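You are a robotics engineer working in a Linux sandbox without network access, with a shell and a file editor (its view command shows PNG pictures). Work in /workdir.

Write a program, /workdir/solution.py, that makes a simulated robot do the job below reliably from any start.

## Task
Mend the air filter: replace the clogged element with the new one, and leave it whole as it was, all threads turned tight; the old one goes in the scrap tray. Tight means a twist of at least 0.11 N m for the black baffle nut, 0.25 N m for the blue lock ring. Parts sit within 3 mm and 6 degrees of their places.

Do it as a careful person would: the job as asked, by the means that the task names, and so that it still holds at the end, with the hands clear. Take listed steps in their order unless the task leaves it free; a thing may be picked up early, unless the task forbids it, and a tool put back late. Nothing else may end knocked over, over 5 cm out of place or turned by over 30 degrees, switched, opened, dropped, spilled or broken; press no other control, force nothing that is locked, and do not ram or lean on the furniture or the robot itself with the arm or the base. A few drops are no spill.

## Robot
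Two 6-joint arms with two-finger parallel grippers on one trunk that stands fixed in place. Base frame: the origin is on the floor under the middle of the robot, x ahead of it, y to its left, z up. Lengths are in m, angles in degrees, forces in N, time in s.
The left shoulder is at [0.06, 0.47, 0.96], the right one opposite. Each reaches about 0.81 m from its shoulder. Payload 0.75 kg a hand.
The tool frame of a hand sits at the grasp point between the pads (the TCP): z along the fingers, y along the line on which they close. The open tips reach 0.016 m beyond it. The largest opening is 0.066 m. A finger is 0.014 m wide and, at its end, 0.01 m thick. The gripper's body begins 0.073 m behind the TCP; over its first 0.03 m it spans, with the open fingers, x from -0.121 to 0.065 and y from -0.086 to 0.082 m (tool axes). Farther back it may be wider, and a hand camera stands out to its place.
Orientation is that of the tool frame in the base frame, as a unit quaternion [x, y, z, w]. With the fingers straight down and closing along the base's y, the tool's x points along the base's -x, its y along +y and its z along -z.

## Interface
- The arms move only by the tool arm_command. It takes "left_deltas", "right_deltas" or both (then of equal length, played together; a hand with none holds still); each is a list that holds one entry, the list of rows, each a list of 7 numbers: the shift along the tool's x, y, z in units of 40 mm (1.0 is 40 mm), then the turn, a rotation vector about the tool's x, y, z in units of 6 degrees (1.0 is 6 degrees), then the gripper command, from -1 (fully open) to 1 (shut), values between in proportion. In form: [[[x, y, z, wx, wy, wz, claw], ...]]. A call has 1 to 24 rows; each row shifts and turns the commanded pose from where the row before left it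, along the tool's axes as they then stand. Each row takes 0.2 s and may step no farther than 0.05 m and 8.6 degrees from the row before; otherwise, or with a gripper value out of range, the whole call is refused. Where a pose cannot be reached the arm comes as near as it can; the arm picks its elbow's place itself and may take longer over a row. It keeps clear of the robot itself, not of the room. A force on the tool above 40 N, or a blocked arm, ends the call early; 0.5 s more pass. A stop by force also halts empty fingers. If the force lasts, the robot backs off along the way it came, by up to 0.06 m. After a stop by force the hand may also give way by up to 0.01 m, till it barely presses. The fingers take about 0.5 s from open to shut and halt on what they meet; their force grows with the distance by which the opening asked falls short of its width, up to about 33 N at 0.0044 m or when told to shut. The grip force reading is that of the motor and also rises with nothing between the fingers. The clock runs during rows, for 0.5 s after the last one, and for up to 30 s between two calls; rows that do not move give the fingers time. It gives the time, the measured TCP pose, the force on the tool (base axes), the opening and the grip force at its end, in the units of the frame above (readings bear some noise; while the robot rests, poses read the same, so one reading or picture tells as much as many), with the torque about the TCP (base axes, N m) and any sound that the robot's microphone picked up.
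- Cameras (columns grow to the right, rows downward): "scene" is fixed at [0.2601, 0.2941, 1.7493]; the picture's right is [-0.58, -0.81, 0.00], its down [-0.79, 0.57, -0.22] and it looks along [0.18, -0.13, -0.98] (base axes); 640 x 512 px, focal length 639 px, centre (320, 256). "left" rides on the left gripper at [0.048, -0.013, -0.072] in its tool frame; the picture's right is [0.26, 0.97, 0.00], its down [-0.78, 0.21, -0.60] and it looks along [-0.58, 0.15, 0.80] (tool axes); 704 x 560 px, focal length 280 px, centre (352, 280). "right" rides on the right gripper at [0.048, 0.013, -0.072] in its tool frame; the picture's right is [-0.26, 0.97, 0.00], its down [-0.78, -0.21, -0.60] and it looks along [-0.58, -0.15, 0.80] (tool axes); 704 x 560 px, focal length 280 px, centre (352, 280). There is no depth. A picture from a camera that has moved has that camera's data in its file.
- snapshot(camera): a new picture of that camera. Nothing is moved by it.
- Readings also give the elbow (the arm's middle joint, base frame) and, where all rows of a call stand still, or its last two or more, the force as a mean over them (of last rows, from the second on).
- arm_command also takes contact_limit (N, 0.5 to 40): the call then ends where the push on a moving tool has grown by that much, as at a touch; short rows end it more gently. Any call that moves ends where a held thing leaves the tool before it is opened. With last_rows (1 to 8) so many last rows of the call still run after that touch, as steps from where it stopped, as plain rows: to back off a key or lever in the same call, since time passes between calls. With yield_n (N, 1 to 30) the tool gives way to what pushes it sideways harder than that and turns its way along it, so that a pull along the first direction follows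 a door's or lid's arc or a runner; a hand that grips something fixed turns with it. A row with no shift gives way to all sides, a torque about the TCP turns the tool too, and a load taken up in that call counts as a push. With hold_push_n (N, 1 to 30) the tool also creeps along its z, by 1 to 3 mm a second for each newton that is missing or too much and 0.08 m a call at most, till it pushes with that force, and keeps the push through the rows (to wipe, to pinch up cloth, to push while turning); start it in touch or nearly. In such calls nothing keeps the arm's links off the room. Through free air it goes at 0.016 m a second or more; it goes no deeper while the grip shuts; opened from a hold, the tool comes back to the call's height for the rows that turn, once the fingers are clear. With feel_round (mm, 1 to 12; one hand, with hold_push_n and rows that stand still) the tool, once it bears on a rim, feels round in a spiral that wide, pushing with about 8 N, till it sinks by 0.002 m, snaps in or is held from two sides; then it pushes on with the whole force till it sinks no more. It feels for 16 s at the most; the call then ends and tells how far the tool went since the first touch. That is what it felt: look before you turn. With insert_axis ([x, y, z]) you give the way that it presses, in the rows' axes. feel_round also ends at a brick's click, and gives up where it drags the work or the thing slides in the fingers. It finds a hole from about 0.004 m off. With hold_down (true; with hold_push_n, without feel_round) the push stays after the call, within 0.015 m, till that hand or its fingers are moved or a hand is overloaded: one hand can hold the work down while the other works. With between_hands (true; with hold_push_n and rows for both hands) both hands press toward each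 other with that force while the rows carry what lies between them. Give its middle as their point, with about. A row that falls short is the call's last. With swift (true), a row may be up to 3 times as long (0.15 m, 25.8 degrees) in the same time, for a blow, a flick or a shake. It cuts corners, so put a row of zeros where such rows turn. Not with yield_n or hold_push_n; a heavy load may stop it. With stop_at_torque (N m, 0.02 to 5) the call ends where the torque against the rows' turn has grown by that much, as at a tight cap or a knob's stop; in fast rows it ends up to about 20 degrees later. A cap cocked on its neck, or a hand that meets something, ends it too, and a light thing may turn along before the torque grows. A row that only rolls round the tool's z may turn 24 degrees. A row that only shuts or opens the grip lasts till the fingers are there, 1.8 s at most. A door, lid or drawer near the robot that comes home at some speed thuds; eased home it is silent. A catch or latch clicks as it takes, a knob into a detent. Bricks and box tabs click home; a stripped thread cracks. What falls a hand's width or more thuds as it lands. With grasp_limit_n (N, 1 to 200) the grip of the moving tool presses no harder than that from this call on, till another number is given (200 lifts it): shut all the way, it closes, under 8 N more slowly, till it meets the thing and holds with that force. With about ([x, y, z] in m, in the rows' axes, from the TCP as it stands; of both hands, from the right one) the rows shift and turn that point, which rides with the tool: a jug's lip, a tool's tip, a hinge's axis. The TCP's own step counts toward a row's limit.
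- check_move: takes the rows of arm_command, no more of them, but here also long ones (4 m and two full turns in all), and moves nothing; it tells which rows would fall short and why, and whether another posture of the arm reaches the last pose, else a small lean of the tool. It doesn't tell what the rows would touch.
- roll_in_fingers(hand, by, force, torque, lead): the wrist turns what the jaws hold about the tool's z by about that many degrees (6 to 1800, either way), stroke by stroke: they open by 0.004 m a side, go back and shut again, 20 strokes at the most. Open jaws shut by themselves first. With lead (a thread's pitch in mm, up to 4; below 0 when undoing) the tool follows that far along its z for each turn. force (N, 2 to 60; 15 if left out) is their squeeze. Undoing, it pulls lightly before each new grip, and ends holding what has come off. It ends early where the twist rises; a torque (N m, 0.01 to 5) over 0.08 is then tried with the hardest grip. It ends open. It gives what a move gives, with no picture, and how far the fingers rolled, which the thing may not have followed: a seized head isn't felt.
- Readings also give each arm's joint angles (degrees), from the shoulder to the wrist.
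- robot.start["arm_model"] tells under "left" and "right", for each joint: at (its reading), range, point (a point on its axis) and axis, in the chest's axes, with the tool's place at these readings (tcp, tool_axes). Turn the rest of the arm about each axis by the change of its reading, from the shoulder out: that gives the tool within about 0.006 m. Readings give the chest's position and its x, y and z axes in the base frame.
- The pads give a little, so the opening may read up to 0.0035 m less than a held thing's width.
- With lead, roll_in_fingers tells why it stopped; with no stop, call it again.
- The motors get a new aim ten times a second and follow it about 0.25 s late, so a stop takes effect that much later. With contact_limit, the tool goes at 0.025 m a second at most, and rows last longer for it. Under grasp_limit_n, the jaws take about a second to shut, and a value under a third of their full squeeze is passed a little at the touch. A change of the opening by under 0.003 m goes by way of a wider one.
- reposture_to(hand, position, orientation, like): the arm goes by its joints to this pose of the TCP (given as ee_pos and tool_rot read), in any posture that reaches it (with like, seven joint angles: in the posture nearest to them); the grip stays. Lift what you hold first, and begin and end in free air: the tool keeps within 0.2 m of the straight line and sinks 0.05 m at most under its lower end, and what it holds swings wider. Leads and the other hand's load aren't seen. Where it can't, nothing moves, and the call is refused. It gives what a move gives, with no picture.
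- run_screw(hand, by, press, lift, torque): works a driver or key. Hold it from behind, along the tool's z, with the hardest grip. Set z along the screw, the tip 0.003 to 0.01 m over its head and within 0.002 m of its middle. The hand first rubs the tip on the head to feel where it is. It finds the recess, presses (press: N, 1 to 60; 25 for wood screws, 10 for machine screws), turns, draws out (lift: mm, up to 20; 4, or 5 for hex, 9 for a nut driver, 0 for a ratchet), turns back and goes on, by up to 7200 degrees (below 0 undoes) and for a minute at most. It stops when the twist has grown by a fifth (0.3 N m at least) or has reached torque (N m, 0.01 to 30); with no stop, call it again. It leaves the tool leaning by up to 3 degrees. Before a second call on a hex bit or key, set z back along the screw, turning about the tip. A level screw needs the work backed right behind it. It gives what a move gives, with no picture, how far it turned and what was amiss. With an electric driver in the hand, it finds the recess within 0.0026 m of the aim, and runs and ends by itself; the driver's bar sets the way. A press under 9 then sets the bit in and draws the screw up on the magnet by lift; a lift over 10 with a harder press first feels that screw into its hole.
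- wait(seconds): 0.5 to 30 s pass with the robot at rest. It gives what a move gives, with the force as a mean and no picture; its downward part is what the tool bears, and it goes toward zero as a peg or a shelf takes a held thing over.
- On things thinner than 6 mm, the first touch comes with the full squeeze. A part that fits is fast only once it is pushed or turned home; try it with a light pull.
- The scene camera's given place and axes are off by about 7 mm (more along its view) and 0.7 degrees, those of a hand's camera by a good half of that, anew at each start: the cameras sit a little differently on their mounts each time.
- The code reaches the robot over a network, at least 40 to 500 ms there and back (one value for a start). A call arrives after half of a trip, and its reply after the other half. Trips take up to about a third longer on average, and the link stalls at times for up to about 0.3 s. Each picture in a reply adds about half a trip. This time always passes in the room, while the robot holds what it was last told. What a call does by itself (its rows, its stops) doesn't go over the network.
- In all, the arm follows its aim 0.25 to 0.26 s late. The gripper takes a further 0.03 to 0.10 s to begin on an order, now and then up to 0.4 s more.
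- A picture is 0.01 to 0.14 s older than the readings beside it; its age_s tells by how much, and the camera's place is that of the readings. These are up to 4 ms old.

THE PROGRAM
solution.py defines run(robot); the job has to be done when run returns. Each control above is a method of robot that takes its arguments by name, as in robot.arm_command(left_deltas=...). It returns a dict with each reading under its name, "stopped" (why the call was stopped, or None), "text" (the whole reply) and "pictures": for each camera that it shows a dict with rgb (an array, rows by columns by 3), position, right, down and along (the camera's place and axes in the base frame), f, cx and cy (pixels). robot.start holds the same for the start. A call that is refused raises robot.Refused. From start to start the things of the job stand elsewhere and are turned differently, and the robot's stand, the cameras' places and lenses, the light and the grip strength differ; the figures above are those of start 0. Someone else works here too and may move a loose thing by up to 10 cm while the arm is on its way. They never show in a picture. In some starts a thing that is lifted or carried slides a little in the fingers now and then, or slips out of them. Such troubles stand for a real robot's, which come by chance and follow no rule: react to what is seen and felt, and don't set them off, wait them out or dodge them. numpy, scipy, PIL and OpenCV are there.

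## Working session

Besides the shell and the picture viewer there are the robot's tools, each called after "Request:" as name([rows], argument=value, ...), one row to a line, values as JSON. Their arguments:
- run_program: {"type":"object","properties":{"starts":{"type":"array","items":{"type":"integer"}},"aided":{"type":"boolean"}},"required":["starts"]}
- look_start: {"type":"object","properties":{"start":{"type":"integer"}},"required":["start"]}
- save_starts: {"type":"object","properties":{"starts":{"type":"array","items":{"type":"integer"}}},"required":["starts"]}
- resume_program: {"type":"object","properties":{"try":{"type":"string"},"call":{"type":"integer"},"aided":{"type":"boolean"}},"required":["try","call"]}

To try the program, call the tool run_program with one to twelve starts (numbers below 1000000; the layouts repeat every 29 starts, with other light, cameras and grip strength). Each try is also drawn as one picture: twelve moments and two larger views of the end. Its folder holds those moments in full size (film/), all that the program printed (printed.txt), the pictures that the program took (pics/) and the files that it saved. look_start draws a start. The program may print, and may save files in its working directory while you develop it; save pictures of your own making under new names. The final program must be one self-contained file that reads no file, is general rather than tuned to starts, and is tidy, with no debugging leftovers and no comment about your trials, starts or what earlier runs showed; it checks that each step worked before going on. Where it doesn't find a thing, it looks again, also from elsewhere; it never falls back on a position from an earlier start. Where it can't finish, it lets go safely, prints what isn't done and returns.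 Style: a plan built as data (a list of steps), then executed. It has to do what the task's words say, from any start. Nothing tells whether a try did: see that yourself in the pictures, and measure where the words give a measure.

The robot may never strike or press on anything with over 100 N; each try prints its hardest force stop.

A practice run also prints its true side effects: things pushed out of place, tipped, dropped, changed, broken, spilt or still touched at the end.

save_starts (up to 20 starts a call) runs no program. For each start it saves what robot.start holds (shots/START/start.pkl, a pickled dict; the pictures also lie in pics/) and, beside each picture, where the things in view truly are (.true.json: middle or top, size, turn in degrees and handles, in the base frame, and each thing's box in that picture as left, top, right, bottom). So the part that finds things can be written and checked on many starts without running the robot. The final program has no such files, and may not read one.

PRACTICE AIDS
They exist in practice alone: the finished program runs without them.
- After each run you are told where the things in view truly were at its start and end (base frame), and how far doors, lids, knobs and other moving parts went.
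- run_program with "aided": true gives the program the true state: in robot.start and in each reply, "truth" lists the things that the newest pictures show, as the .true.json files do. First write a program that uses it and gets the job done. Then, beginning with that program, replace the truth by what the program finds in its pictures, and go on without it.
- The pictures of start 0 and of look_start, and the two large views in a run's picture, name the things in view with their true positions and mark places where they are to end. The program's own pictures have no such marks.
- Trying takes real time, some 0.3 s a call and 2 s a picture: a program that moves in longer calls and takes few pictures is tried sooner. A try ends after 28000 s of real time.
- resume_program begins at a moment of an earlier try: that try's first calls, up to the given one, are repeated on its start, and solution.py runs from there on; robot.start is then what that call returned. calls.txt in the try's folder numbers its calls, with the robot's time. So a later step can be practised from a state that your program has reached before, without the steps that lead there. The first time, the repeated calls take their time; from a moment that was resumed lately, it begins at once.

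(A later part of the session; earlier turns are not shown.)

View /workdir/runs/037_start522/film.png

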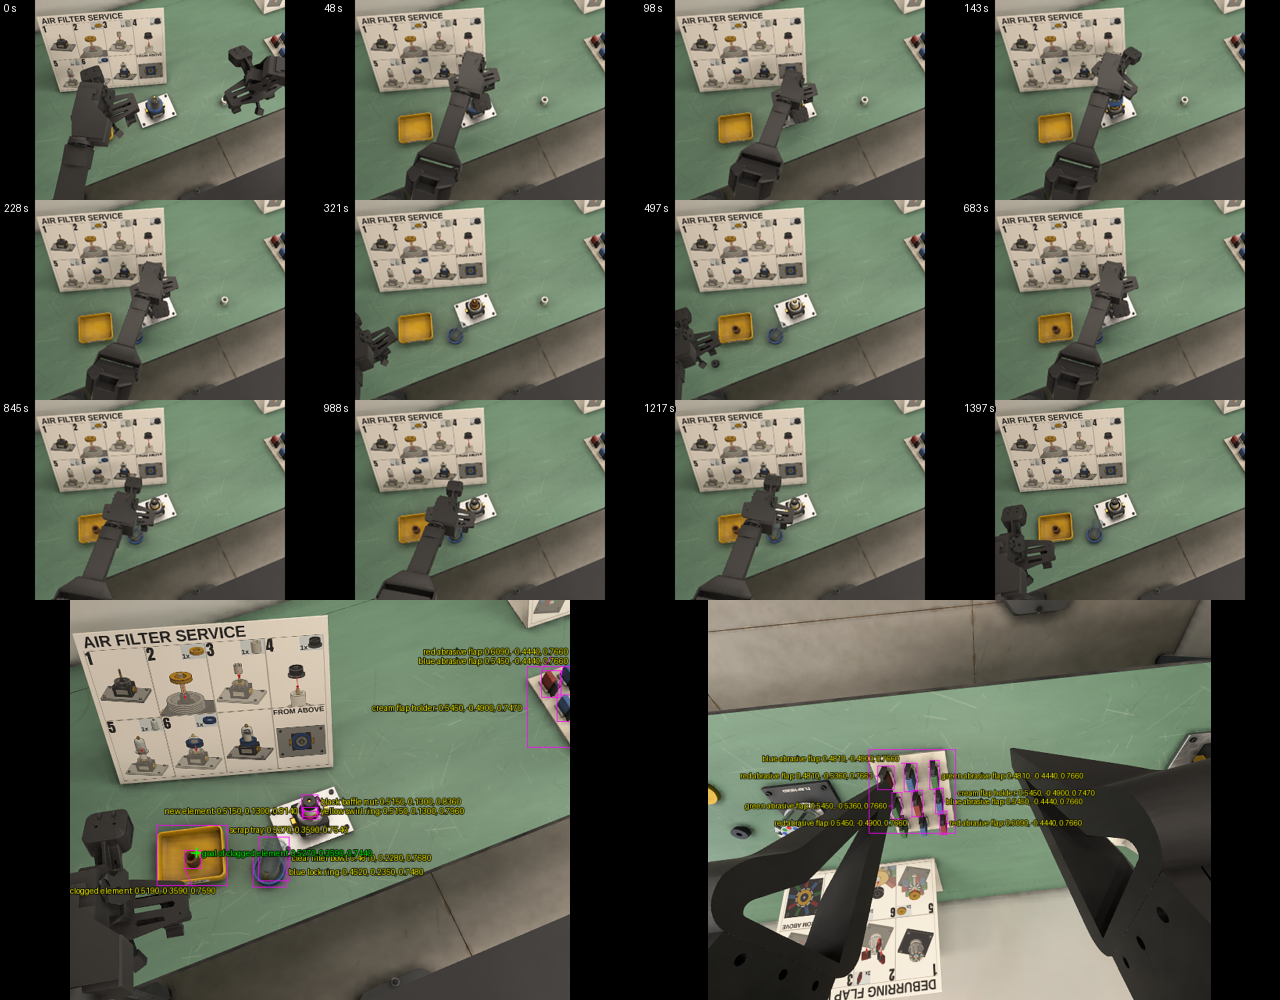

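```bash
cd /workdir; cat src/e_job.py
```

```text
# ---------------------------------------------------------------- the job

PINCH = 0.008        # the pads bear this far beyond the TCP
OVER_STUD = 0.112    # a part held this high clears the filter's stud
STROKE = 150         # the wrist's reading at either end of a stroke
LIGHT, FIRM, HARDEST = 10, 20, 200       # grips


class Job:
    """What is known of the bench, and the steps of the job."""

    def __init__(self, robot):
        self.robot = robot
        self.arms = [Arm(robot, "left"), Arm(robot, "right")]
        self.hand = self.arms[0]
        element = dict(grip_height=0.028, width=0.0236, lying_tilt=90, rest=0.059, leeway=0.003, reversible=True)
        self.parts = {
            "bowl": Part("bowl", "blue", RING + BOWL + DRAIN, bowl_model, bowl_model,
                         grip_height=0.050, width=0.0368, lying_tilt=100, rest=0.0544, leeway=0.0035, sink=0.005),
            "nut": Part("baffle nut", "black", NUT, nut_model, close_nut_model,
                        grip_height=0.021, width=0.0215, lying_tilt=103, rest=0.095, leeway=0.0005),
            "old": Part("clogged element", "brown", ELEMENT, element_model, close_element_model, **element),
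            "new": Part("new element", "white", ELEMENT, element_model, close_element_model, **element),
        }
        self.threads = {
            "ring": Thread("lock ring", self.parts["bowl"], ring_model,
                           grip_height=0.0206, width=0.0577, pitch=0.002, seat=RING_SEAT, tight=0.25),
            "nut": Thread("baffle nut", self.parts["nut"], close_nut_model,
                          grip_height=0.0225, width=0.0215, pitch=0.001, seat=0.089, tight=0.11),
        }
        for thread in self.threads.values():
            thread.part.pose = standing(thread.seat * UP)
        self.parts["old"].pose = standing(element["rest"] * UP)
        self.tray, self.rim = None, []
        self.skews = itertools.cycle((0, 20, -20))
        self.free = np.zeros(GRID.shape[:2], bool)       # where bare bench has been seen
        self.blocked = np.zeros(GRID.shape[:2], bool)

    # -------- seeing

    def on_axis(self):
        """The columns that stand on the filter's axis."""
        columns = [(0.016, 0.05, 0.06), (0.004, 0.06, 0.104)]
        for part in self.parts.values():
            if part.on_filter and all(arm.load is not part for arm in self.arms):
                columns += [(radius + 0.002, low + part.pose[2, 3], high + part.pose[2, 3] + 0.003)
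                            for radius, low, high in part.columns]
        return columns

    def look(self, arm):
        """Take a picture, and bring the hold on a carried part, the arm's place and the map up to date."""
        view = arm.look()
        if arm.load:
            self.measure_hold(arm, view)
            view.blind |= covered(view, apply(arm.load.pose, arm.load.points)) > 0
        arm.placed = arm.place_by(view, base_model(self.on_axis()))
        if arm.load:
            arm.load.pose = arm.tool @ arm.hold
        if arm.calibrated:
            self.free |= from_above(view, "green", 0.0)[0] > 0.9
        return view

    def measure_hold(self, arm, view):
        """Find how a carried part sits in the fingers; it may have slid."""
        tool, part, fits = arm.tool, arm.load, []
        for slide in (0, -0.003, 0.003, -0.006, 0.006, -0.009, -0.012):
            guess = raised(tool @ arm.hold, slide)
            fits.append(Fit(view, part.close_model, guess, [0.003, 0.0006, 0.003, 0.008, 0.06, 1e-4], (8, 5, 3, 2)))
            if fits[0].support > 0.8:
                break
        best = max(fits, key=lambda fit: fit.support - 0.05 * (fit is not fits[0]))
        if best.support > 0.55:
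            arm.hold = inv(tool) @ best.pose
        part.pose = tool @ arm.hold
        return best.support

    def sight(self, view, part):
        """Update a part's pose from a view: near where it was, else anywhere on the bench or on the filter."""
        found = [(0.0, None)] if part.pose is None else [fit_part(view, part, part.pose)]
        if found[0][0] < (0.6 if part.on_filter else 0.8):
            found.append(search_part(view, part))
            if part.lost:
                found += [fit_part(view, part, standing((part.rest + extra) * UP)) for extra in (0, 0.005, 0.01)]
        support, pose = max(found, key=lambda fit: fit[0])
        if support < 0.5 or support < 0.62 and pose[2, 3] < 0.04:
            return False
        part.pose, part.lost = pose, False
        return True

    def stations(self, near):
        """Poses from which to search the bench, those for a last known place first; they vary from search to search."""
        skew = next(self.skews)
        home = unit(sum(arm.shoulder for arm in self.arms) * (1, 1, 0))
        side = np.cross(UP, home)
        places = [0.06 * home + across * side for across in (0.0, -0.15, 0.15, -0.3, 0.3)]
        if near is not None:
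            places.sort(key=lambda place: norm(place[:2] - near[:2]))
        for height, turns in ((0.2, (0, 100)), (0.17, (-100, 145))):
            for place in places:
                arm = min(self.arms, key=lambda arm: norm(place - arm.shoulder) - 0.1 * (arm is self.hand))
                reach = (place - arm.shoulder) * (1, 1, 0)
                point = place - unit(reach) * max(0.0, norm(reach) - 0.54)
                for turn in turns:
                    yield arm, pointing_down(point + height * UP, arm.bearing(point) + turn + skew)

    def hunt(self, name, near, found):
        """Look from one station after another until found(view) holds."""
        for arm, tool in self.stations(near):
            if not any(other.load for other in self.arms if other is not arm):
                self.travel(arm, tool)
                if found(self.look(arm)):
                    return
        raise Trouble(f"the {name} is nowhere to be seen")

    def locate(self, part):
        near = None if part.pose is None else part.pose[:3, 3]
        self.hunt(part.name, near, lambda view: self.sight(view, part))

    def sight_tray(self, view):
        corners = find_tray(view)
        if corners is not None:
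            self.tray = corners.mean(0)
            self.rim = np.linspace(corners, np.roll(corners, 1, 0), 8, endpoint=False).reshape(-1, 3)
        return corners is not None

    # -------- room to move

    def things(self, without=None):
        """What stands on the bench, as columns (x, y, radius, top)."""
        things = [(0, 0, 0.043, 0.046), (0, 0, 0.026, 0.06), (0, -0.028, 0.066, 0.014), (0, 0.028, 0.066, 0.014),
                  (0, 0, 0.016, 0.105)]
        if self.tray is not None:
            things += [(*self.tray[:2], 0.075, 0.004), *((x, y, 0.008, 0.03) for x, y, _ in self.rim)]
        for part in self.parts.values():
            if part.pose is not None and part is not without and all(arm.load is not part for arm in self.arms):
                points = apply(part.pose, part.points)
                middle = points[:, :2].mean(0)
                things.append((*middle, norm(points[:, :2] - middle, axis=1).max(), points[:, 2].max()))
        return np.array(things)

    def room(self):
        """For each cell, how far it lies within the bench that is bare or bears known things."""
        known = ndimage.binary_closing(self.free, iterations=2)
        for x, y, radius, _ in self.things():
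            known |= norm(GRID[..., :2] - (x, y), axis=-1) < radius + 0.02
        known &= ~self.blocked
        return CELL * (ndimage.distance_transform_edt(known) - ndimage.distance_transform_edt(~known))

    def best_pose(self, arm, options, part):
        """Of (cost, tool pose, ...) the cheapest in reach at which the hand clears all but part, or None."""
        things, room, rated = self.things(part), self.room(), []
        shape = np.r_[hand_points(part.gape), hand_points(part.gape) - 0.04 * UP]
        for cost, tool, *rest in options:
            points = apply(tool, shape)
            aside = norm(points[:, None, :2] - things[:, :2], axis=2) - things[:, 2]
            gap = np.maximum(aside, points[:, 2:] - things[:, 3]).min()
            if gap > 0.001 and points[:, 2].min() > 0.0005:
                gap = min(gap, apply(arm.bench, points)[:, 0].min() - TRUNK_FRONT)
                cells = ((points[:, :2] - GRID[0, 0, :2]) / CELL).T
                overhang = excess(0.015, ndimage.map_coordinates(room, cells, order=1, mode="nearest"))
                wrist = abs(wrap(yaw_of(tool) - arm.bearing(tool[:3, 3])))
                cost += 400 * excess(0.018, gap) + 30 * overhang.max() + 30 * overhang.mean() + wrist / 300
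                rated.append((cost, tool, *rest))
        for option in sorted(rated, key=lambda option: option[0]):
            margins = 0.005 * unit(option[1][:3, 3] - arm.shoulder), 0.04 * UP
            if all(arm.solve(frame(origin=margin) @ option[1]) is not None for margin in margins):
                return option
        return None

    def free_spots(self, part, takers):
        """(cost, place) on the bare bench, near the filter, where these arms can set a part down and take it up."""
        places, things, room = GRID[..., :2], self.things(part), self.room()
        aside = norm(places[..., None, :] - things[:, :2], axis=-1) - things[:, 2]
        score = (2 * np.minimum(np.minimum(room, aside.min(-1)), part.radius + 0.02) + 0.6 * np.minimum(room, 0.09)
                 + 0.6 * np.minimum(aside[..., things[:, 3] > 0.07].min(-1), 0.11)
                 + 0.5 * np.minimum(aside.min(-1), 0.06) - 0.15 * norm(places, axis=-1))
        for arm in takers:
            reach = norm(places - arm.shoulder[:2], axis=-1)
            score -= 3 * excess(0.28, reach) + 3 * excess(reach, 0.555) + 0.3 * excess(reach, 0.47)
        score -= 1.5 * excess(TRUNK_FRONT + 0.12, apply(self.hand.bench, GRID)[..., 0])
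        score[np.minimum(room, aside.min(-1)) < part.radius + 0.004] = -np.inf
        spots = []
        while len(spots) < 12 and score.max() > -np.inf:
            spots.append((-100 * score.max(), GRID.reshape(-1, 3)[score.argmax()]))
            score[norm(GRID - spots[-1][1], axis=-1) < 0.04] = -np.inf
        return spots

    # -------- moving

    def rest(self, arm):
        """Take a hand up and back, away from the work."""
        middle = sum(other.shoulder for other in self.arms) / 2
        across = unit(arm.shoulder - middle)
        ahead = unit(-middle - across * (-middle @ across) - UP * -middle[2])
        place = arm.shoulder + 0.3 * ahead - 0.06 * across + 0.06 * UP
        if norm(arm.tool[:3, 3] - place) > 0.05:
            self.rise(arm, arm.tool)
            arm.move(pointing_down(place, arm.bearing(place)))

    def safe_height(self, arm, tool):
        """The TCP's height at which the hand and its load pass over everything."""
        points = hand_points(OPEN)
        if arm.load:
            points = np.r_[points, apply(arm.hold, arm.load.points)]
        return self.things()[:, 3].max() + 0.022 - min((points @ pose[2, :3]).min() for pose in (tool, arm.tool))

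    def rise(self, arm, toward):
        lack = self.safe_height(arm, toward) - arm.tool[2, 3]
        if lack > 0.008:
            arm.move(arm.in_reach(raised(arm.tool, lack)), step=0.015)

    def travel(self, arm, tool):
        """Go over everything to a pose, or to the place above it if it lies lower."""
        for other in self.arms:
            if other is not arm:
                self.rest(other)
        self.rise(arm, tool)
        arm.move(arm.in_reach(raised(tool, max(0.0, self.safe_height(arm, tool) - tool[2, 3]))))

    def press(self, arm, tool, step):
        """Go down to a pose, and on beyond it by a few such steps until something holds the hand up."""
        for depth in np.arange(4) * step + step - 0.001:
            if arm.move(raised(tool, -depth), step=0.003, learn=False)[2] < -0.001 - 0.65 * step:
                return

    def withdraw(self, arm, part):
        """Let go and draw the fingers back along themselves until they are clear of the part."""
        arm.ease()
        arm.open(part.gape)
        arm.move(arm.in_reach(arm.tool @ frame(origin=-(part.height - part.grip_height + 0.035) * UP)), step=0.01)

    # -------- taking up and setting down

    def grasps(self, part, leans):
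        """The ways to take a part as it stands or lies: (cost, tool pose). To hold it askew costs more."""
        axis, tilt, ways = part.pose[:3, 2], tilt_of(part.pose), []
        if tilt < 45:
            middle = apply(part.pose, (part.grip_height - PINCH) * UP)
        else:
            middle = apply(part.pose, part.waist)
            middle[2] = max(middle[2] + 0.002, 0.0125)
        heading = math.degrees(math.atan2(axis[1], axis[0]))
        for yaw in (heading, heading + 180) if 12 < tilt < 168 else range(0, 360, 15):
            for lean in leans:
                tool = pointing_down(middle, yaw) @ frame(turned((0, lean, 0))) @ frame(origin=-PINCH * UP)
                along = np.clip(-tool[:3, 2] @ axis, -1, 1)
                ways.append((math.degrees(math.acos(abs(along) if part.reversible else along)) / 10, tool))
        return ways

    def pick(self, arm, part, tool):
        """Take a part up with the planned grasp, unless it is no longer as the plan had it."""
        planned = part.pose
        self.travel(arm, pointing_down(tool[:3, 3], yaw_of(tool)))
        arm.open(OPEN)
        hover = part.height - part.grip_height + TIP + 0.012
        for back, must_see in ((hover, True), (0.0, True), (0.0, False)):
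            if not self.sight(self.look(arm), part) and must_see:
                return self.locate(part)
            shift = apply(part.pose, part.waist) - apply(planned, part.waist)
            if norm(shift) > 0.015 or abs(part.pose[:3, 2] @ planned[:3, 2]) < 0.96:
                return
            aim = frame(origin=shift) @ tool @ frame(origin=-back * UP)
            if back:
                arm.open(part.gape)
                if tilt_of(tool) < 179:
                    self.travel(arm, aim)
                arm.move(arm.in_reach(aim), step=0.015)
            elif norm(aim[:3, 3] - arm.tool[:3, 3]) > 0.0012:
                arm.move(aim, step=0.01, within=0.0008)
        arm.shut(FIRM, part.width)
        hold = inv(arm.tool) @ part.pose
        if part.reversible and hold[2, 2] > 0:
            hold = hold @ frame(turned((0, 180, 0)), part.height * UP)
        hold[1, 3], axis = 0.0, unit(hold[:3, 2] * (1, 0, 1))
        hold[:3, :3] = np.c_[np.cross((0, -1, 0), axis), (0, -1, 0), axis]
        arm.take(part, hold)
        lift = OVER_STUD - part.pose[2, 3] if part.on_filter else 0.03
        arm.move(arm.in_reach(raised(arm.tool, max(lift, 0.01))), step=0.005)
        self.look(arm)

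    def set_down(self, arm, spots):
        """Stand the carried part at one of spots(), or as nearly upright as the hand can turn it."""
        part = arm.load
        for _ in range(4):
            _, tool, resting = self.plan_place(arm, spots())
            self.travel(arm, tool)
            view = self.look(arm)
            bare, seen = from_above(view, "green", 0.0)
            near = norm(GRID[..., :2] - resting[:2, 3], axis=-1) < part.radius + 0.008
            taken = near & seen & (bare + from_above(view, "yellow", 0.0)[0] < 0.5)
            if taken.sum() < 8:
                break
            self.blocked |= taken
        arm.move(raised(resting @ inv(arm.hold), 0.02), step=0.015)
        self.look(arm)
        self.press(arm, resting @ inv(arm.hold), 0.0035)
        part.pose = arm.tool @ arm.hold
        self.withdraw(arm, part)

    def plan_place(self, arm, spots):
        """(cost, tool pose, part's pose) for resting the carried part at the best of these spots."""
        part, options = arm.load, []
        tilts = {np.sign(arm.slant) * max(0.0, abs(arm.slant) - lean) for lean in (52, 44, 36, 28, 15)}
        for tilt in tilts:
            for cost, spot in spots:
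                for yaw in range(0, 360, 15):
                    resting = standing(spot, yaw) @ part.resting(tilt)
                    options.append((cost + abs(tilt) / 4, resting @ inv(arm.hold), resting))
        option = self.best_pose(arm, options, part)
        if option is None:
            raise Trouble(f"the {arm.name} hand cannot set the {part.name} down")
        return option

    def fetch(self, part):
        """Get a part into the working hand, gripped along its axis; if need be, stand it up or hand it on first."""
        for _ in range(12):
            if self.hand.load is part and abs(self.hand.slant) < 15:
                return
            holders = [arm for arm in self.arms if arm.load]
            if holders:
                self.put_by(holders[0])
            elif part.pose is None or part.lost:
                self.locate(part)
            else:
                self.take_up(part)
        raise Trouble(f"the {part.name} could not be taken up")

    def take_up(self, part):
        """With the working hand from straight above if it can, else with the nearer hand, else look for it anew."""
        part.pose = raised(part.pose, excess(0.0, apply(part.pose, part.points)[:, 2].min()))
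        arms = sorted(self.arms, key=lambda arm: norm(arm.shoulder - part.pose[:3, 3]) - 0.05 * (arm is self.hand))
        ways = [(arm, (0, 15, -15, 28, -28, 38, -38, 46, -46)) for arm in arms]
        for arm, leans in [(self.hand, [0])] * (tilt_of(part.pose) < 12) + ways:
            option = self.best_pose(arm, self.grasps(part, leans), part)
            if option is not None:
                return self.pick(arm, part, option[1])
        print(f"Neither hand can reach the {part.name} where it is seen.")
        part.lost = True

    def put_by(self, arm):
        """Set the carried part down on a free spot that the working hand reaches."""
        part = arm.load
        self.set_down(arm, lambda: self.free_spots(part, {arm, self.hand}))
        self.confirm(arm, part)

    def confirm(self, arm, part):
        """See where a part has come to rest."""
        if not self.sight(self.look(arm), part):
            self.locate(part)

    # -------- threads

    def thread_height(self, thread):
        """Look, and return the height of a part on its thread."""
        part, view = thread.part, self.look(self.hand)
        spread = [4e-4, 4e-4, 0.003, 0.004, 0.004, 1e-4]
        fits = [Fit(view, thread.model, standing((part.pose[2, 3] + up) * UP), spread) for up in (-0.002, 0, 0.002)]
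        fit = max(fits, key=lambda fit: fit.count)
        if fit.support < 0.55:
            raise Trouble(f"the {thread.name} is not seen on its thread")
        part.pose = standing(fit.pose[2, 3] * UP)
        return fit.pose[2, 3]

    def over_thread(self, thread, wrist, above=0.0):
        place = (thread.part.pose[2, 3] + thread.grip_height + above) * UP
        return pointing_down(place, self.hand.bearing(place) + wrist)

    def straddle(self, thread, wrist):
        """Bring the open fingers down round a threaded part."""
        arm = self.hand
        self.travel(arm, self.over_thread(thread, wrist))
        arm.open(OPEN)
        for above in (0.03, 0.012):
            self.look(arm)
            arm.move(self.over_thread(thread, wrist, above), step=0.01, within=0.0015)

    def grip_thread(self, thread, wrist, force):
        self.hand.move(self.over_thread(thread, wrist), step=0.005, within=0.0008)
        self.hand.shut(force, thread.width)

    def swing_back(self, thread, start):
        self.hand.open(min(OPEN, thread.width + 0.024))
        self.hand.roll(start)

    # -------- the steps

    def survey(self):
        """Find the filter: in the first pictures, else with each hand held out in one direction after another."""
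        stations = [(arm, bearing) for bearing in (0, 35, -35) for arm in self.arms]
        views = [View(picture) for picture in self.robot.start["pictures"].values()]
        while not any(arm.state[6:].any() for arm in self.arms):
            support, pose = max((find_filter(view, BENCH_HEIGHTS) for view in views), key=lambda found: found[0])
            if support > 0.6:
                for arm in self.arms:
                    arm.state[6:] = *pose[:3, 3], yaw_of(pose)
            elif stations:
                arm, bearing = stations.pop(0)
                heading = bearing - 30 * np.sign(arm.shoulder[1])
                arm.move(pointing_down(arm.shoulder + turned((0, 0, heading)) @ (0.4, 0, 0.08), heading))
                views = [arm.look(), View(self.robot.snapshot(camera="scene")["pictures"]["scene"])]
            else:
                raise Trouble("the filter is nowhere to be seen")
        self.hand = min(self.arms, key=lambda arm: norm(arm.shoulder))
        for arm in sorted(self.arms, key=lambda arm: arm is self.hand):
            self.calibrate(arm)

    def over_plate(self, arm, turn=0):
        """A pose from which this hand's camera sees the whole of the filter's plate."""
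        place = unit(arm.shoulder * (1, 1, 0)) * max(0.02, norm(arm.shoulder[:2]) - 0.5) + 0.2 * UP
        return pointing_down(place, arm.bearing(place) + turn)

    def calibrate(self, arm):
        """Learn where the camera sits on the hand and where the hand is against the filter's plate."""
        good, mounted = 0, False
        for turn in (0, 60, -60, 30, -30, 110, -110) if arm is self.hand else (0, 40, -40, 20, -20, 0):
            self.travel(arm, self.over_plate(arm, turn))
            mounted = mounted or arm.find_mount()
            if mounted and not arm.calibrated:
                view = arm.look()
                support, pose = find_filter(view, (-0.02, 0.0, 0.02))
                arm.calibrated = support > 0.6 and arm.place_by(view, base_model(self.on_axis()), pose)
            if arm.calibrated:
                view = self.look(arm)
                good += arm.placed
                self.sight_tray(view)
                if good > 1 or self.parts["new"].pose is None:
                    self.sight(view, self.parts["new"])
            if good == 3:
                return
        if not good:
            raise Trouble(f"the {arm.name} hand's camera does not make out the filter's plate")

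    def find_the_rest(self):
        if self.tray is None:
            self.hunt("scrap tray", None, self.sight_tray)
        if self.parts["new"].pose is None:
            self.locate(self.parts["new"])

    def unscrew(self, key):
        """Turn a part back, stroke by stroke, until it is well off its seat and rises no more."""
        thread = self.threads[key]
        if self.hand.load or not thread.part.on_filter:
            return
        self.straddle(thread, -STROKE)
        heights = [self.thread_height(thread)]
        if not thread.gauged:
            thread.seat, thread.gauged = heights[0], True
        for _ in range(16):
            self.grip_thread(thread, -STROKE, FIRM if heights[-1] - thread.seat > 0.6 * thread.pitch else HARDEST)
            self.hand.roll(STROKE)
            self.swing_back(thread, -STROKE)
            heights.append(self.thread_height(thread))
            rising = len(heights) < 3 or heights[-1] - heights[-3] >= 0.7 * thread.pitch
            if not rising and heights[-1] - thread.seat > 0.003:
                thread.part.rest = np.mean(heights[-2:])
                return
        raise Trouble(f"the {thread.name} does not come off its thread")

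    def set_aside(self, key):
        part = self.parts[key]
        if part.on_filter or self.hand.load is part:
            self.fetch(part)
            self.put_by(self.hand)
        if part.on_filter:
            raise Trouble(f"the {part.name} is still on the filter")

    def in_tray(self, part):
        return not part.on_filter and norm(part.pose[:2, 3] - self.tray[:2]) < 0.045

    def scrap(self, key):
        part, arm = self.parts[key], self.hand
        if arm.load is part or not self.in_tray(part):
            self.fetch(part)
            self.travel(arm, self.plan_place(arm, [(0, self.tray)])[1])
            if not self.sight_tray(self.look(arm)):
                self.hunt("scrap tray", self.tray, self.sight_tray)
            self.set_down(arm, lambda: [(0, self.tray + 0.004 * UP)])
        self.travel(arm, pointing_down(self.tray + 0.17 * UP, yaw_of(arm.tool)))
        self.sight_tray(self.look(arm))
        self.confirm(arm, part)
        if not self.in_tray(part):
            raise Trouble(f"the {part.name} is not in the scrap tray")

    def mount(self, key):
        """Lower a part over the filter's stud until it bears, and let go only when it is seen to sit there."""
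        part, arm = self.parts[key], self.hand
        self.fetch(part)
        yaw = arm.bearing((0, 0)) + np.clip(wrap(-part.turn - arm.bearing((0, 0))), -90, 90)

        def at(height, nudge=(0, 0)):
            spin = turn_of((pointing_down((0, 0, 0), yaw) @ arm.hold)[:3, :3])[2]
            return standing((*nudge, height), spin) @ inv(arm.hold)

        self.travel(arm, at(OVER_STUD))
        for nudge in ((0, 0), (0, 0), (0.0015, 0), (-0.0015, 0), (0, 0.0015), (0, -0.0015)):
            for height in np.linspace(OVER_STUD, part.rest + 0.008, 3):
                self.look(arm)
                arm.move(at(height, nudge), step=0.006, within=0.0008)
            self.press(arm, at(part.rest - part.sink, nudge), 0.0015)
            self.look(arm)
            if part.sits:
                break
            arm.move(raised(arm.tool, OVER_STUD - part.pose[2, 3]), step=0.006)
        else:
            raise Trouble(f"the {part.name} does not go down onto its seat")
        self.withdraw(arm, part)
        part.lost = True
        self.confirm(arm, part)
        if not part.on_filter or part.pose[2, 3] > part.rest + 0.004:
            raise Trouble(f"the {part.name} does not stay in its place")

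    def tighten(self, thread):
        """Turn a seated part on in small steps and let go. Returns whether the twist was reached."""
        arm, most = self.hand, 0.0
        wanted = 2 * thread.tight + 0.06         # with a margin, as the wrist's friction shows in the reading
        self.grip_thread(thread, STROKE, HARDEST)
        for count in range(30):
            arm.roll(arm.command[5] - 2.5)
            most = max(most, arm.twist())
            if most >= wanted or (count > 8 and most < 0.1):
                break
        self.swing_back(thread, STROKE)
        return most >= wanted

    def screw_tight(self, key):
        thread = self.threads[key]
        self.straddle(thread, STROKE)
        heights = [self.thread_height(thread)]
        while len(heights) < 6 or heights[-6] - heights[-1] > thread.pitch:
            self.grip_thread(thread, STROKE, LIGHT)
            free = self.hand.roll(-STROKE, stop_at_torque=0.1)
            self.swing_back(thread, STROKE)
            heights.append(self.thread_height(thread))
            stalled = not free or heights[-2] - heights[-1] < 0.4 * thread.pitch
            if stalled and heights[-1] - thread.seat < 0.002 and self.tighten(thread):
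                return
        raise Trouble(f"the {thread.name} does not run home on its thread")

    def clear_hands(self):
        for arm in self.arms:
            self.rest(arm)
            if arm.tool[2, 3] < self.safe_height(arm, arm.tool):
                raise Trouble(f"the {arm.name} hand is not clear of the work")

    # -------- when a step goes wrong

    def regain_place(self, arm):
        """Doubt the joint offsets, and learn them again from good views of the plate."""
        arm.covariance[:6, :6] += 0.7 ** 2 * np.eye(6)
        for turn in (50, -50, 0):
            self.travel(arm, self.over_plate(arm, turn))
            self.look(arm)

    def recover(self):
        """Stop pressing, get the hands up, make sure of where they are and find again whatever has fallen."""
        for arm in self.arms:
            arm.ease()
            if not arm.load:
                arm.open(OPEN)
            if arm.calibrated:
                self.rise(arm, arm.tool)
        for arm in self.arms:
            if arm.calibrated and not arm.placed and (arm.load or arm is self.hand):
                self.regain_place(arm)
            if arm.load and arm is not self.hand:
                self.put_by(arm)
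        for part in self.parts.values():
            if part.lost:
                self.confirm(min(self.arms, key=lambda arm: norm(arm.tool[:3, 3] - part.pose[:3, 3])), part)

    def let_go(self):
        """Stand whatever is still held on the bench and take the hands away."""
        for arm in self.arms:
            if arm.load:
                self.put_by(arm)
            arm.open(OPEN)
        if self.hand.calibrated:
            self.clear_hands()
```

```bash
cd /workdir; cat src/c_arm.py src/f_run.py; cut -c1-170 runs/037_start522/calls.txt | sed -n 180,260p
```

```text
# ---------------------------------------------------------------- arms

class Arm:
    """One arm, steered in the bench frame: the origin lies on the bench under the filter's axis.

    The true joint angles are the readings plus offsets that are learnt from pictures of the filter's
    plate. Each joint trails its command by its sag plus its friction, so commands lead by as much.
    Waist and wrist are counted anticlockwise as seen from above.
    """

    FRICTION = np.array([0.15, 1.2, 0.28, 0.1, 0.1, 0.15])
    OFFSET_SPREAD = np.array([2.5, 0.6, 0.6, 5.0, 2.0, 4.0])

    def __init__(self, robot, name):
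        self.robot, self.name = robot, name
        model, chest = robot.start["arm_model"][name], np.array(robot.start["chest position"])
        axes = np.array(robot.start["chest axes"]).T
        self.home = frame(Rotation.from_matrix(axes @ np.array(model["tool_axes"]).T).as_matrix(),
                          axes @ model["tcp"] + chest)
        self.pivots = np.array(model["point"])[JOINTS] @ axes.T + chest
        self.axes = unit(np.array(model["axis"])[JOINTS] @ axes.T)
        self.signs = np.sign([self.axes[0, 2], 1, 1, 1, 1, -self.axes[5] @ self.home[:3, 2]])
        self.axes *= self.signs[:, None]
        self.pivots[5], self.axes[5] = self.home[:3, 3], -self.home[:3, 2]
        self.zero = np.array(model["at"])[JOINTS] * self.signs
        self.limits = np.sort(np.array(model["range"])[JOINTS] * self.signs[:, None])
        self.state = np.zeros(10)        # six joint offsets, then the bench frame's x, y, z and yaw
        self.covariance = np.diag(np.r_[self.OFFSET_SPREAD, 0.02, 0.02, 0.01, 5.0] ** 2)
        self.sag = np.array([0.0, -1.05, 0.6, 0.0, -0.6, 0.0])
        self.claw = -1.0
        self.load, self.hold = None, None        # the part in the fingers and its pose in the tool frame
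        self.calibrated = self.placed = False
        self.read(robot.start)
        self.command = self.joints.copy()
        self.last_look = self.joints.copy()
        self.mount = inv(self.forward(self.joints)[0]) @ View(robot.start["pictures"][name]).pose

    def forward(self, joints):
        """The tool's pose in the base frame at these joint angles, and its Jacobian (per radian)."""
        chain, axes, pivots = np.eye(4), [], []
        for axis, pivot, angle in zip(self.axes, self.pivots, joints - self.zero):
            axes.append(chain[:3, :3] @ axis)
            pivots.append(apply(chain, pivot))
            rotation = turned(axis * angle)
            chain = chain @ frame(rotation, pivot - rotation @ pivot)
        tool = chain @ self.home
        return tool, np.c_[np.cross(axes, tool[:3, 3] - np.array(pivots)), axes].T

    def tool_at(self, state):
        return inv(standing(state[6:9], state[9])) @ self.forward(self.joints + state[:6])[0]

    @property
    def tool(self):
        return self.tool_at(self.state)

    @property
    def bench(self):
        """The bench frame's pose in the base frame."""
        return standing(self.state[6:9], self.state[9])

    @property
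    def shoulder(self):
        return apply(inv(self.bench), self.pivots[1])

    @property
    def slant(self):
        """The angle between the carried part's axis and the fingers."""
        return math.degrees(math.atan2(self.hold[0, 2], -self.hold[2, 2]))

    def bearing(self, point):
        """The yaw at which the wrist stands in the middle of its range over this point."""
        return math.degrees(math.atan2(point[1] - self.shoulder[1], point[0] - self.shoulder[0]))

    def solve(self, tool, seed=None):
        """The joint readings at which the tool truly has this pose, or None."""
        if seed is None:
            bearing = self.bearing(tool[:3, 3])
            seed = np.array([bearing, 30, 70, 0, 80, wrap(yaw_of(tool) - bearing)])
        goal, joints = self.bench @ tool, seed + self.state[:6]
        for _ in range(25):
            now, jacobian = self.forward(joints)
            miss = np.r_[goal[:3, 3] - now[:3, 3], np.radians(turn_of(goal[:3, :3] @ now[:3, :3].T))]
            if abs(miss).max() < 1e-5:
                joints = joints - self.state[:6]
                margin = np.array([2, 4, 12, 2, 2, 2])
                inside = (joints > self.limits[:, 0] + margin) & (joints < self.limits[:, 1] - margin)
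                return joints if inside.all() and joints[4] > 15 else None
            step = np.degrees(np.linalg.solve(jacobian.T @ jacobian + 1e-6 * np.eye(6), jacobian.T @ miss))
            joints = joints + step / max(1, abs(step).max() / 20)
        return None

    def in_reach(self, tool):
        """This pose, leant outward as far as the arm needs to reach it."""
        across = np.cross(UP, unit((tool[:3, 3] - self.shoulder) * (1, 1, 0)))
        for lean in range(0, 61, 5):
            if self.solve(tipped(tool, -lean * across)) is not None:
                return tipped(tool, -lean * across)
        raise Trouble(f"the {self.name} hand cannot reach {np.round(tool[:3, 3], 3)}")

    def read(self, reply):
        """Take in a reply; the TCP's position refines the rounded joint angles."""
        self.reply = reply
        joints = np.array(reply[self.name + "_joint angles"])[JOINTS] * self.signs
        tool, jacobian = self.forward(joints)
        slope = np.radians(jacobian[:3])
        miss = np.array(reply[self.name + "_ee_pos"]) - tool[:3, 3]
        self.joints = joints + slope.T @ np.linalg.solve(slope @ slope.T + 0.005 ** 2 * np.eye(3), miss)
        self.opening = reply[self.name + "_opening"]
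        return reply

    def play(self, commands, **options):
        """Send joint commands as rows. Returns False if a stop asked for in options ended them."""
        rows, pose = [], self.forward(self.command)[0]
        for command in commands:
            target = self.forward(command)[0]
            step = difference(pose, target)
            turn = np.degrees(step[3:])
            rolls = norm(step[:3]) < 1e-6 and norm(turn[:2]) < 1e-4
            parts = max(1, math.ceil(norm(step[:3]) / 0.048), math.ceil(norm(turn) / (23.9 if rolls else 8.5)))
            for part in range(parts):
                shift = turned(-turn * part / parts) @ step[:3] / parts
                row = np.r_[shift / 0.04, turn / parts / 6, self.claw]
                rows.append([0.0 if abs(value) < 1e-7 else float(value) for value in row])
            pose = target
        self.command = commands[-1]
        for first in range(0, len(rows), 24):
            reply = self.read(self.robot.arm_command(**{self.name + "_deltas": [rows[first:first + 24]]}, **options))
            if reply["stopped"]:
                self.command = self.joints.copy()
            elif "out of reach" in reply["text"]:
                self.command = self.joints + self.sag
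            if self.load and self.opening < self.load.width - 0.008:
                part = self.unload()
                x, y, _ = self.tool[:3, 3]
                part.pose, part.lost = standing((x, y, part.rest * (math.hypot(x, y) < 0.015))), True
                raise Trouble(f"the {part.name} slipped out of the fingers")
            if reply["stopped"] and "stop_at_torque" in options and "torque" in reply["stopped"]:
                return False
            if reply["stopped"]:
                raise Trouble(f"the {self.name} arm was stopped ({reply['stopped']})")
        return True

    def follow(self, path, learn):
        """Run through joint readings, each command leading by the sag and the friction, and end relaxed."""
        commands, last = [], self.joints
        lead = self.command - self.joints - self.sag
        for joints in path:
            way = np.where(abs(joints - last) > 0.03, np.sign(joints - last), 0)
            wanted = np.where(way != 0, way * self.FRICTION, np.clip(lead, -self.FRICTION, self.FRICTION))
            if abs(wanted - lead)[1] > 1 and abs(joints - last)[:5].max() < 3:
                commands.append(last + self.sag + lead + 0.85 * (wanted - lead))
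            lead, last = wanted, joints
            commands.append(joints + self.sag + lead)
        self.play(commands + [commands[-1]] * 2 + [path[-1] + self.sag])
        if learn:
            self.sag += 0.4 * np.clip(np.where(way != 0, path[-1] - self.joints, 0), -1, 1)

    def line(self, target, step):
        """Joint readings along the straight way to a pose."""
        start, path, joints = self.tool, [], self.joints
        end = self.solve(target)
        if end is None:
            raise Trouble(f"the {self.name} hand cannot reach {np.round(target[:3, 3], 3)}")
        roll = joints[0] + joints[5] - end[0] - end[5]
        rest = turn_of(target[:3, :3] @ (start[:3, :3] @ turned((0, 0, roll))).T)
        shift = target[:3, 3] - start[:3, 3]
        count = max(1, math.ceil(norm(shift) / step), math.ceil((abs(roll) + norm(rest)) / 7.5))
        for share in np.arange(1, count) / count:
            rotation = turned(rest * share) @ start[:3, :3] @ turned((0, 0, roll * share))
            joints = self.solve(frame(rotation, start[:3, 3] + shift * share), joints)
            if joints is None:
                return [self.joints + (end - self.joints) * k / count for k in range(1, count + 1)]
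            path.append(joints)
        return path + [end]

    def move(self, target, step=0.03, within=None, learn=True):
        """Go straight to a pose; with within, correct until the TCP is that near. Returns the miss."""
        for _ in range(7):
            self.follow(self.line(target, step), learn)
            miss = target[:3, 3] - self.tool[:3, 3]
            if within is None or (norm(miss[:2]) < within and abs(miss[2]) < 2 * within):
                break
        return miss

    def ease(self):
        """Stop pressing on whatever the hand bears on."""
        self.play([self.joints + self.sag])

    def roll(self, wrist, step=23.5, **options):
        """Turn the wrist alone to this reading; rising readings undo a thread."""
        end = np.r_[self.command[:5], wrist]
        count = max(1, math.ceil(abs(wrist - self.command[5]) / step))
        path = [self.command + (end - self.command) * k / count for k in range(1, count + 1)]
        return self.play(path + [end] * 2, **options)

    def twist(self):
        """The torque with which the wrist is turning a thread home."""
        return self.reply[self.name + "_ft_torque"][2]

    def take(self, part, hold):
        self.load, self.hold = part, hold
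        part.turn -= yaw_of(self.tool)

    def unload(self):
        part, self.load = self.load, None
        part.turn += yaw_of(self.tool)
        return part

    def open(self, opening=OPEN):
        if self.load:
            self.unload()
        self.claw = max(-1.0, 1 - 2 * opening / OPEN)
        self.play([self.command])

    def shut(self, force, width):
        """Shut the fingers on something this wide."""
        self.claw = 1.0
        self.play([self.command], grasp_limit_n=force)
        if not -0.005 < self.opening - width < 0.0075:
            raise Trouble(f"the fingers shut to {self.opening:.4f} m instead of {width:.4f} m")

    def look(self):
        view = View(self.robot.snapshot(camera=self.name)["pictures"][self.name])
        view.pose = self.tool @ self.mount
        for piece in finger_hulls(self.opening):
            view.blind |= covered(view, apply(self.tool, piece)) > 0
        return view

    def find_mount(self):
        """Place the camera on the hand by where it sees the open fingers."""
        view = self.look()
        view.blind[:], view.pose = False, self.mount
        fit = Fit(view, finger_model(OPEN), np.eye(4), [0.005] * 3 + [0.008] * 3, (24, 16, 8, 4, 2.5, 2))
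        if fit.support > 0.75:
            self.mount = inv(fit.pose) @ self.mount
        return fit.support > 0.75

    def place_by(self, view, model, guess=None):
        """Update the joint offsets and the bench frame from a view of the filter's base."""
        travel = abs(self.joints - self.last_look)[:5].max()
        covariance = self.covariance + np.diag(np.r_[np.full(6, 0.04 + 0.006 * travel), np.zeros(4)] ** 2)

        def seen(state):
            return inv(self.tool_at(state) @ self.mount)

        expected = seen(self.state)
        slope = np.array([difference(expected, seen(self.state + 1e-4 * axis)) / 1e-4 for axis in np.eye(10)]).T
        doubt = np.sqrt(np.diag(slope @ covariance @ slope.T))
        if guess is None:
            guess = sweep(view, model, np.eye(4), 0.018, 0.003) if doubt[:2].max() > 0.003 else np.eye(4)
        reaches = (12, 8, 4, 2.5, 2) if doubt[:2].max() > 0.0015 else (6, 4, 2.5, 2)
        fit = Fit(view, model, guess, np.maximum(3 * doubt, [0.004] * 3 + [0.02] * 3), reaches)
        if fit.count < 70 or fit.support < 0.75 or fit.count - 2 * fit.missing < 60:
            return False
        scatter = 0.5 * max(1.0, 130 / fit.count) ** 2       # in pixels; a partial view counts for less
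        noise = inv(fit.information / scatter ** 2 + np.eye(6)) + np.diag([1e-4] * 3 + [5e-4] * 3) ** 2
        gain = covariance @ slope.T @ inv(slope @ covariance @ slope.T + noise)
        measured, estimate = inv(view.pose) @ fit.pose, self.state
        for _ in range(3):
            estimate = self.state + gain @ (difference(seen(estimate), measured) + slope @ (estimate - self.state))
        self.state, self.covariance = estimate, (np.eye(10) - gain @ slope) @ covariance
        self.last_look = self.joints.copy()
        view.pose = self.tool @ self.mount
        return True


# ---------------------------------------------------------------- the plan

ATTEMPTS = 5

# Each step: its words, what is done, and what is done first when it has to be tried again.
PLAN = [
    ("find the filter", (Job.survey,), []),
    ("find the scrap tray and the new element", (Job.find_the_rest,), []),
    ("unscrew the lock ring", (Job.unscrew, "ring"), []),
    ("set the bowl and its ring aside", (Job.set_aside, "bowl"), []),
    ("unscrew the baffle nut", (Job.unscrew, "nut"), []),
    ("set the baffle nut aside", (Job.set_aside, "nut"), []),
    ("put the clogged element in the scrap tray", (Job.scrap, "old"), []),
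    ("put the new element on the filter", (Job.mount, "new"), []),
    ("put the baffle nut on the stud", (Job.mount, "nut"), []),
    ("turn the baffle nut tight", (Job.screw_tight, "nut"), [(Job.unscrew, "nut"), (Job.mount, "nut")]),
    ("put the bowl and its ring back", (Job.mount, "bowl"), []),
    ("turn the lock ring tight", (Job.screw_tight, "ring"), [(Job.unscrew, "ring"), (Job.mount, "bowl")]),
    ("see that the clogged element still lies in the scrap tray", (Job.scrap, "old"), []),
    ("take the hands clear", (Job.clear_hands,), []),
]


def carry_out(job, words, action, repair):
    """Do one step, recovering and trying again where it goes wrong. Returns whether it was done."""
    actions = [action]
    for _ in range(ATTEMPTS):
        try:
            for method, *arguments in actions:
                method(job, *arguments)
            return True
        except (Trouble, job.robot.Refused) as trouble:
            print(f"Trying to {words}: {trouble}.")
            actions = [(Job.recover,), *repair, action]
    return False


def run(robot):
    job = Job(robot)
    for number, step in enumerate(PLAN):
        if not carry_out(job, *step):
            carry_out(job, "let go", (Job.let_go,), [])
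            print("Not done:", "; ".join(words for words, *_ in PLAN[number:]) + ".")
            return
    print("The filter is mended and the clogged element is in the scrap tray.")
180 320.7 s arm_command
181 320.8 s snapshot
182 323.7 s arm_command
183 323.8 s snapshot
184 326.7 s arm_command
185 328.4 s arm_command
186 329.2 s arm_command
187 330.1 s arm_command
188 332.2 s arm_command
189 332.2 s snapshot
190 335.1 s arm_command
191 338.7 s arm_command
192 339.6 s arm_command
193 339.7 s snapshot
194 341.0 s arm_command
195 342.9 s arm_command
196 342.9 s snapshot
197 345.1 s arm_command
198 346.4 s arm_command
199 348.0 s arm_command
200 349.7 s arm_command
201 351.1 s arm_command
202 352.4 s arm_command
203 353.8 s arm_command
204 353.8 s snapshot
205 356.1 s arm_command
206 359.7 s arm_command
207 359.7 s snapshot
208 361.7 s arm_command
209 364.5 s arm_command
210 364.6 s snapshot
211 366.3 s arm_command
212 366.3 s snapshot
213 369.1 s arm_command
214 369.2 s snapshot
215 372.2 s arm_command
216 372.9 s arm_command
217 373.9 s arm_command
218 376.0 s arm_command
219 378.6 s arm_command
220 380.0 s arm_command
221 380.0 s snapshot
222 380.2 s snapshot
223 383.9 s arm_command
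224 387.5 s arm_command
225 388.2 s arm_command
226 388.3 s snapshot
227 389.4 s arm_command
228 392.0 s arm_command
229 392.0 s snapshot
230 394.4 s arm_command
231 395.9 s arm_command
232 397.5 s arm_command
233 398.9 s arm_command
234 398.9 s snapshot
235 401.2 s arm_command
236 403.8 s arm_command
237 403.8 s snapshot
238 407.6 s arm_command
239 410.3 s arm_command
240 410.4 s snapshot
241 413.3 s arm_command
242 413.4 s snapshot
243 416.6 s arm_command
244 418.4 s arm_command
245 419.2 s arm_command
246 420.1 s arm_command
247 422.3 s arm_command
248 422.3 s snapshot
249 424.9 s arm_command
250 429.1 s arm_command
251 433.3 s arm_command
252 434.2 s arm_command
253 434.3 s snapshot
254 435.9 s arm_command
255 438.4 s arm_command
256 438.5 s snapshot
257 442.7 s arm_command
258 447.5 s arm_command
259 448.4 s arm_command
260 448.5 s snapshot
```

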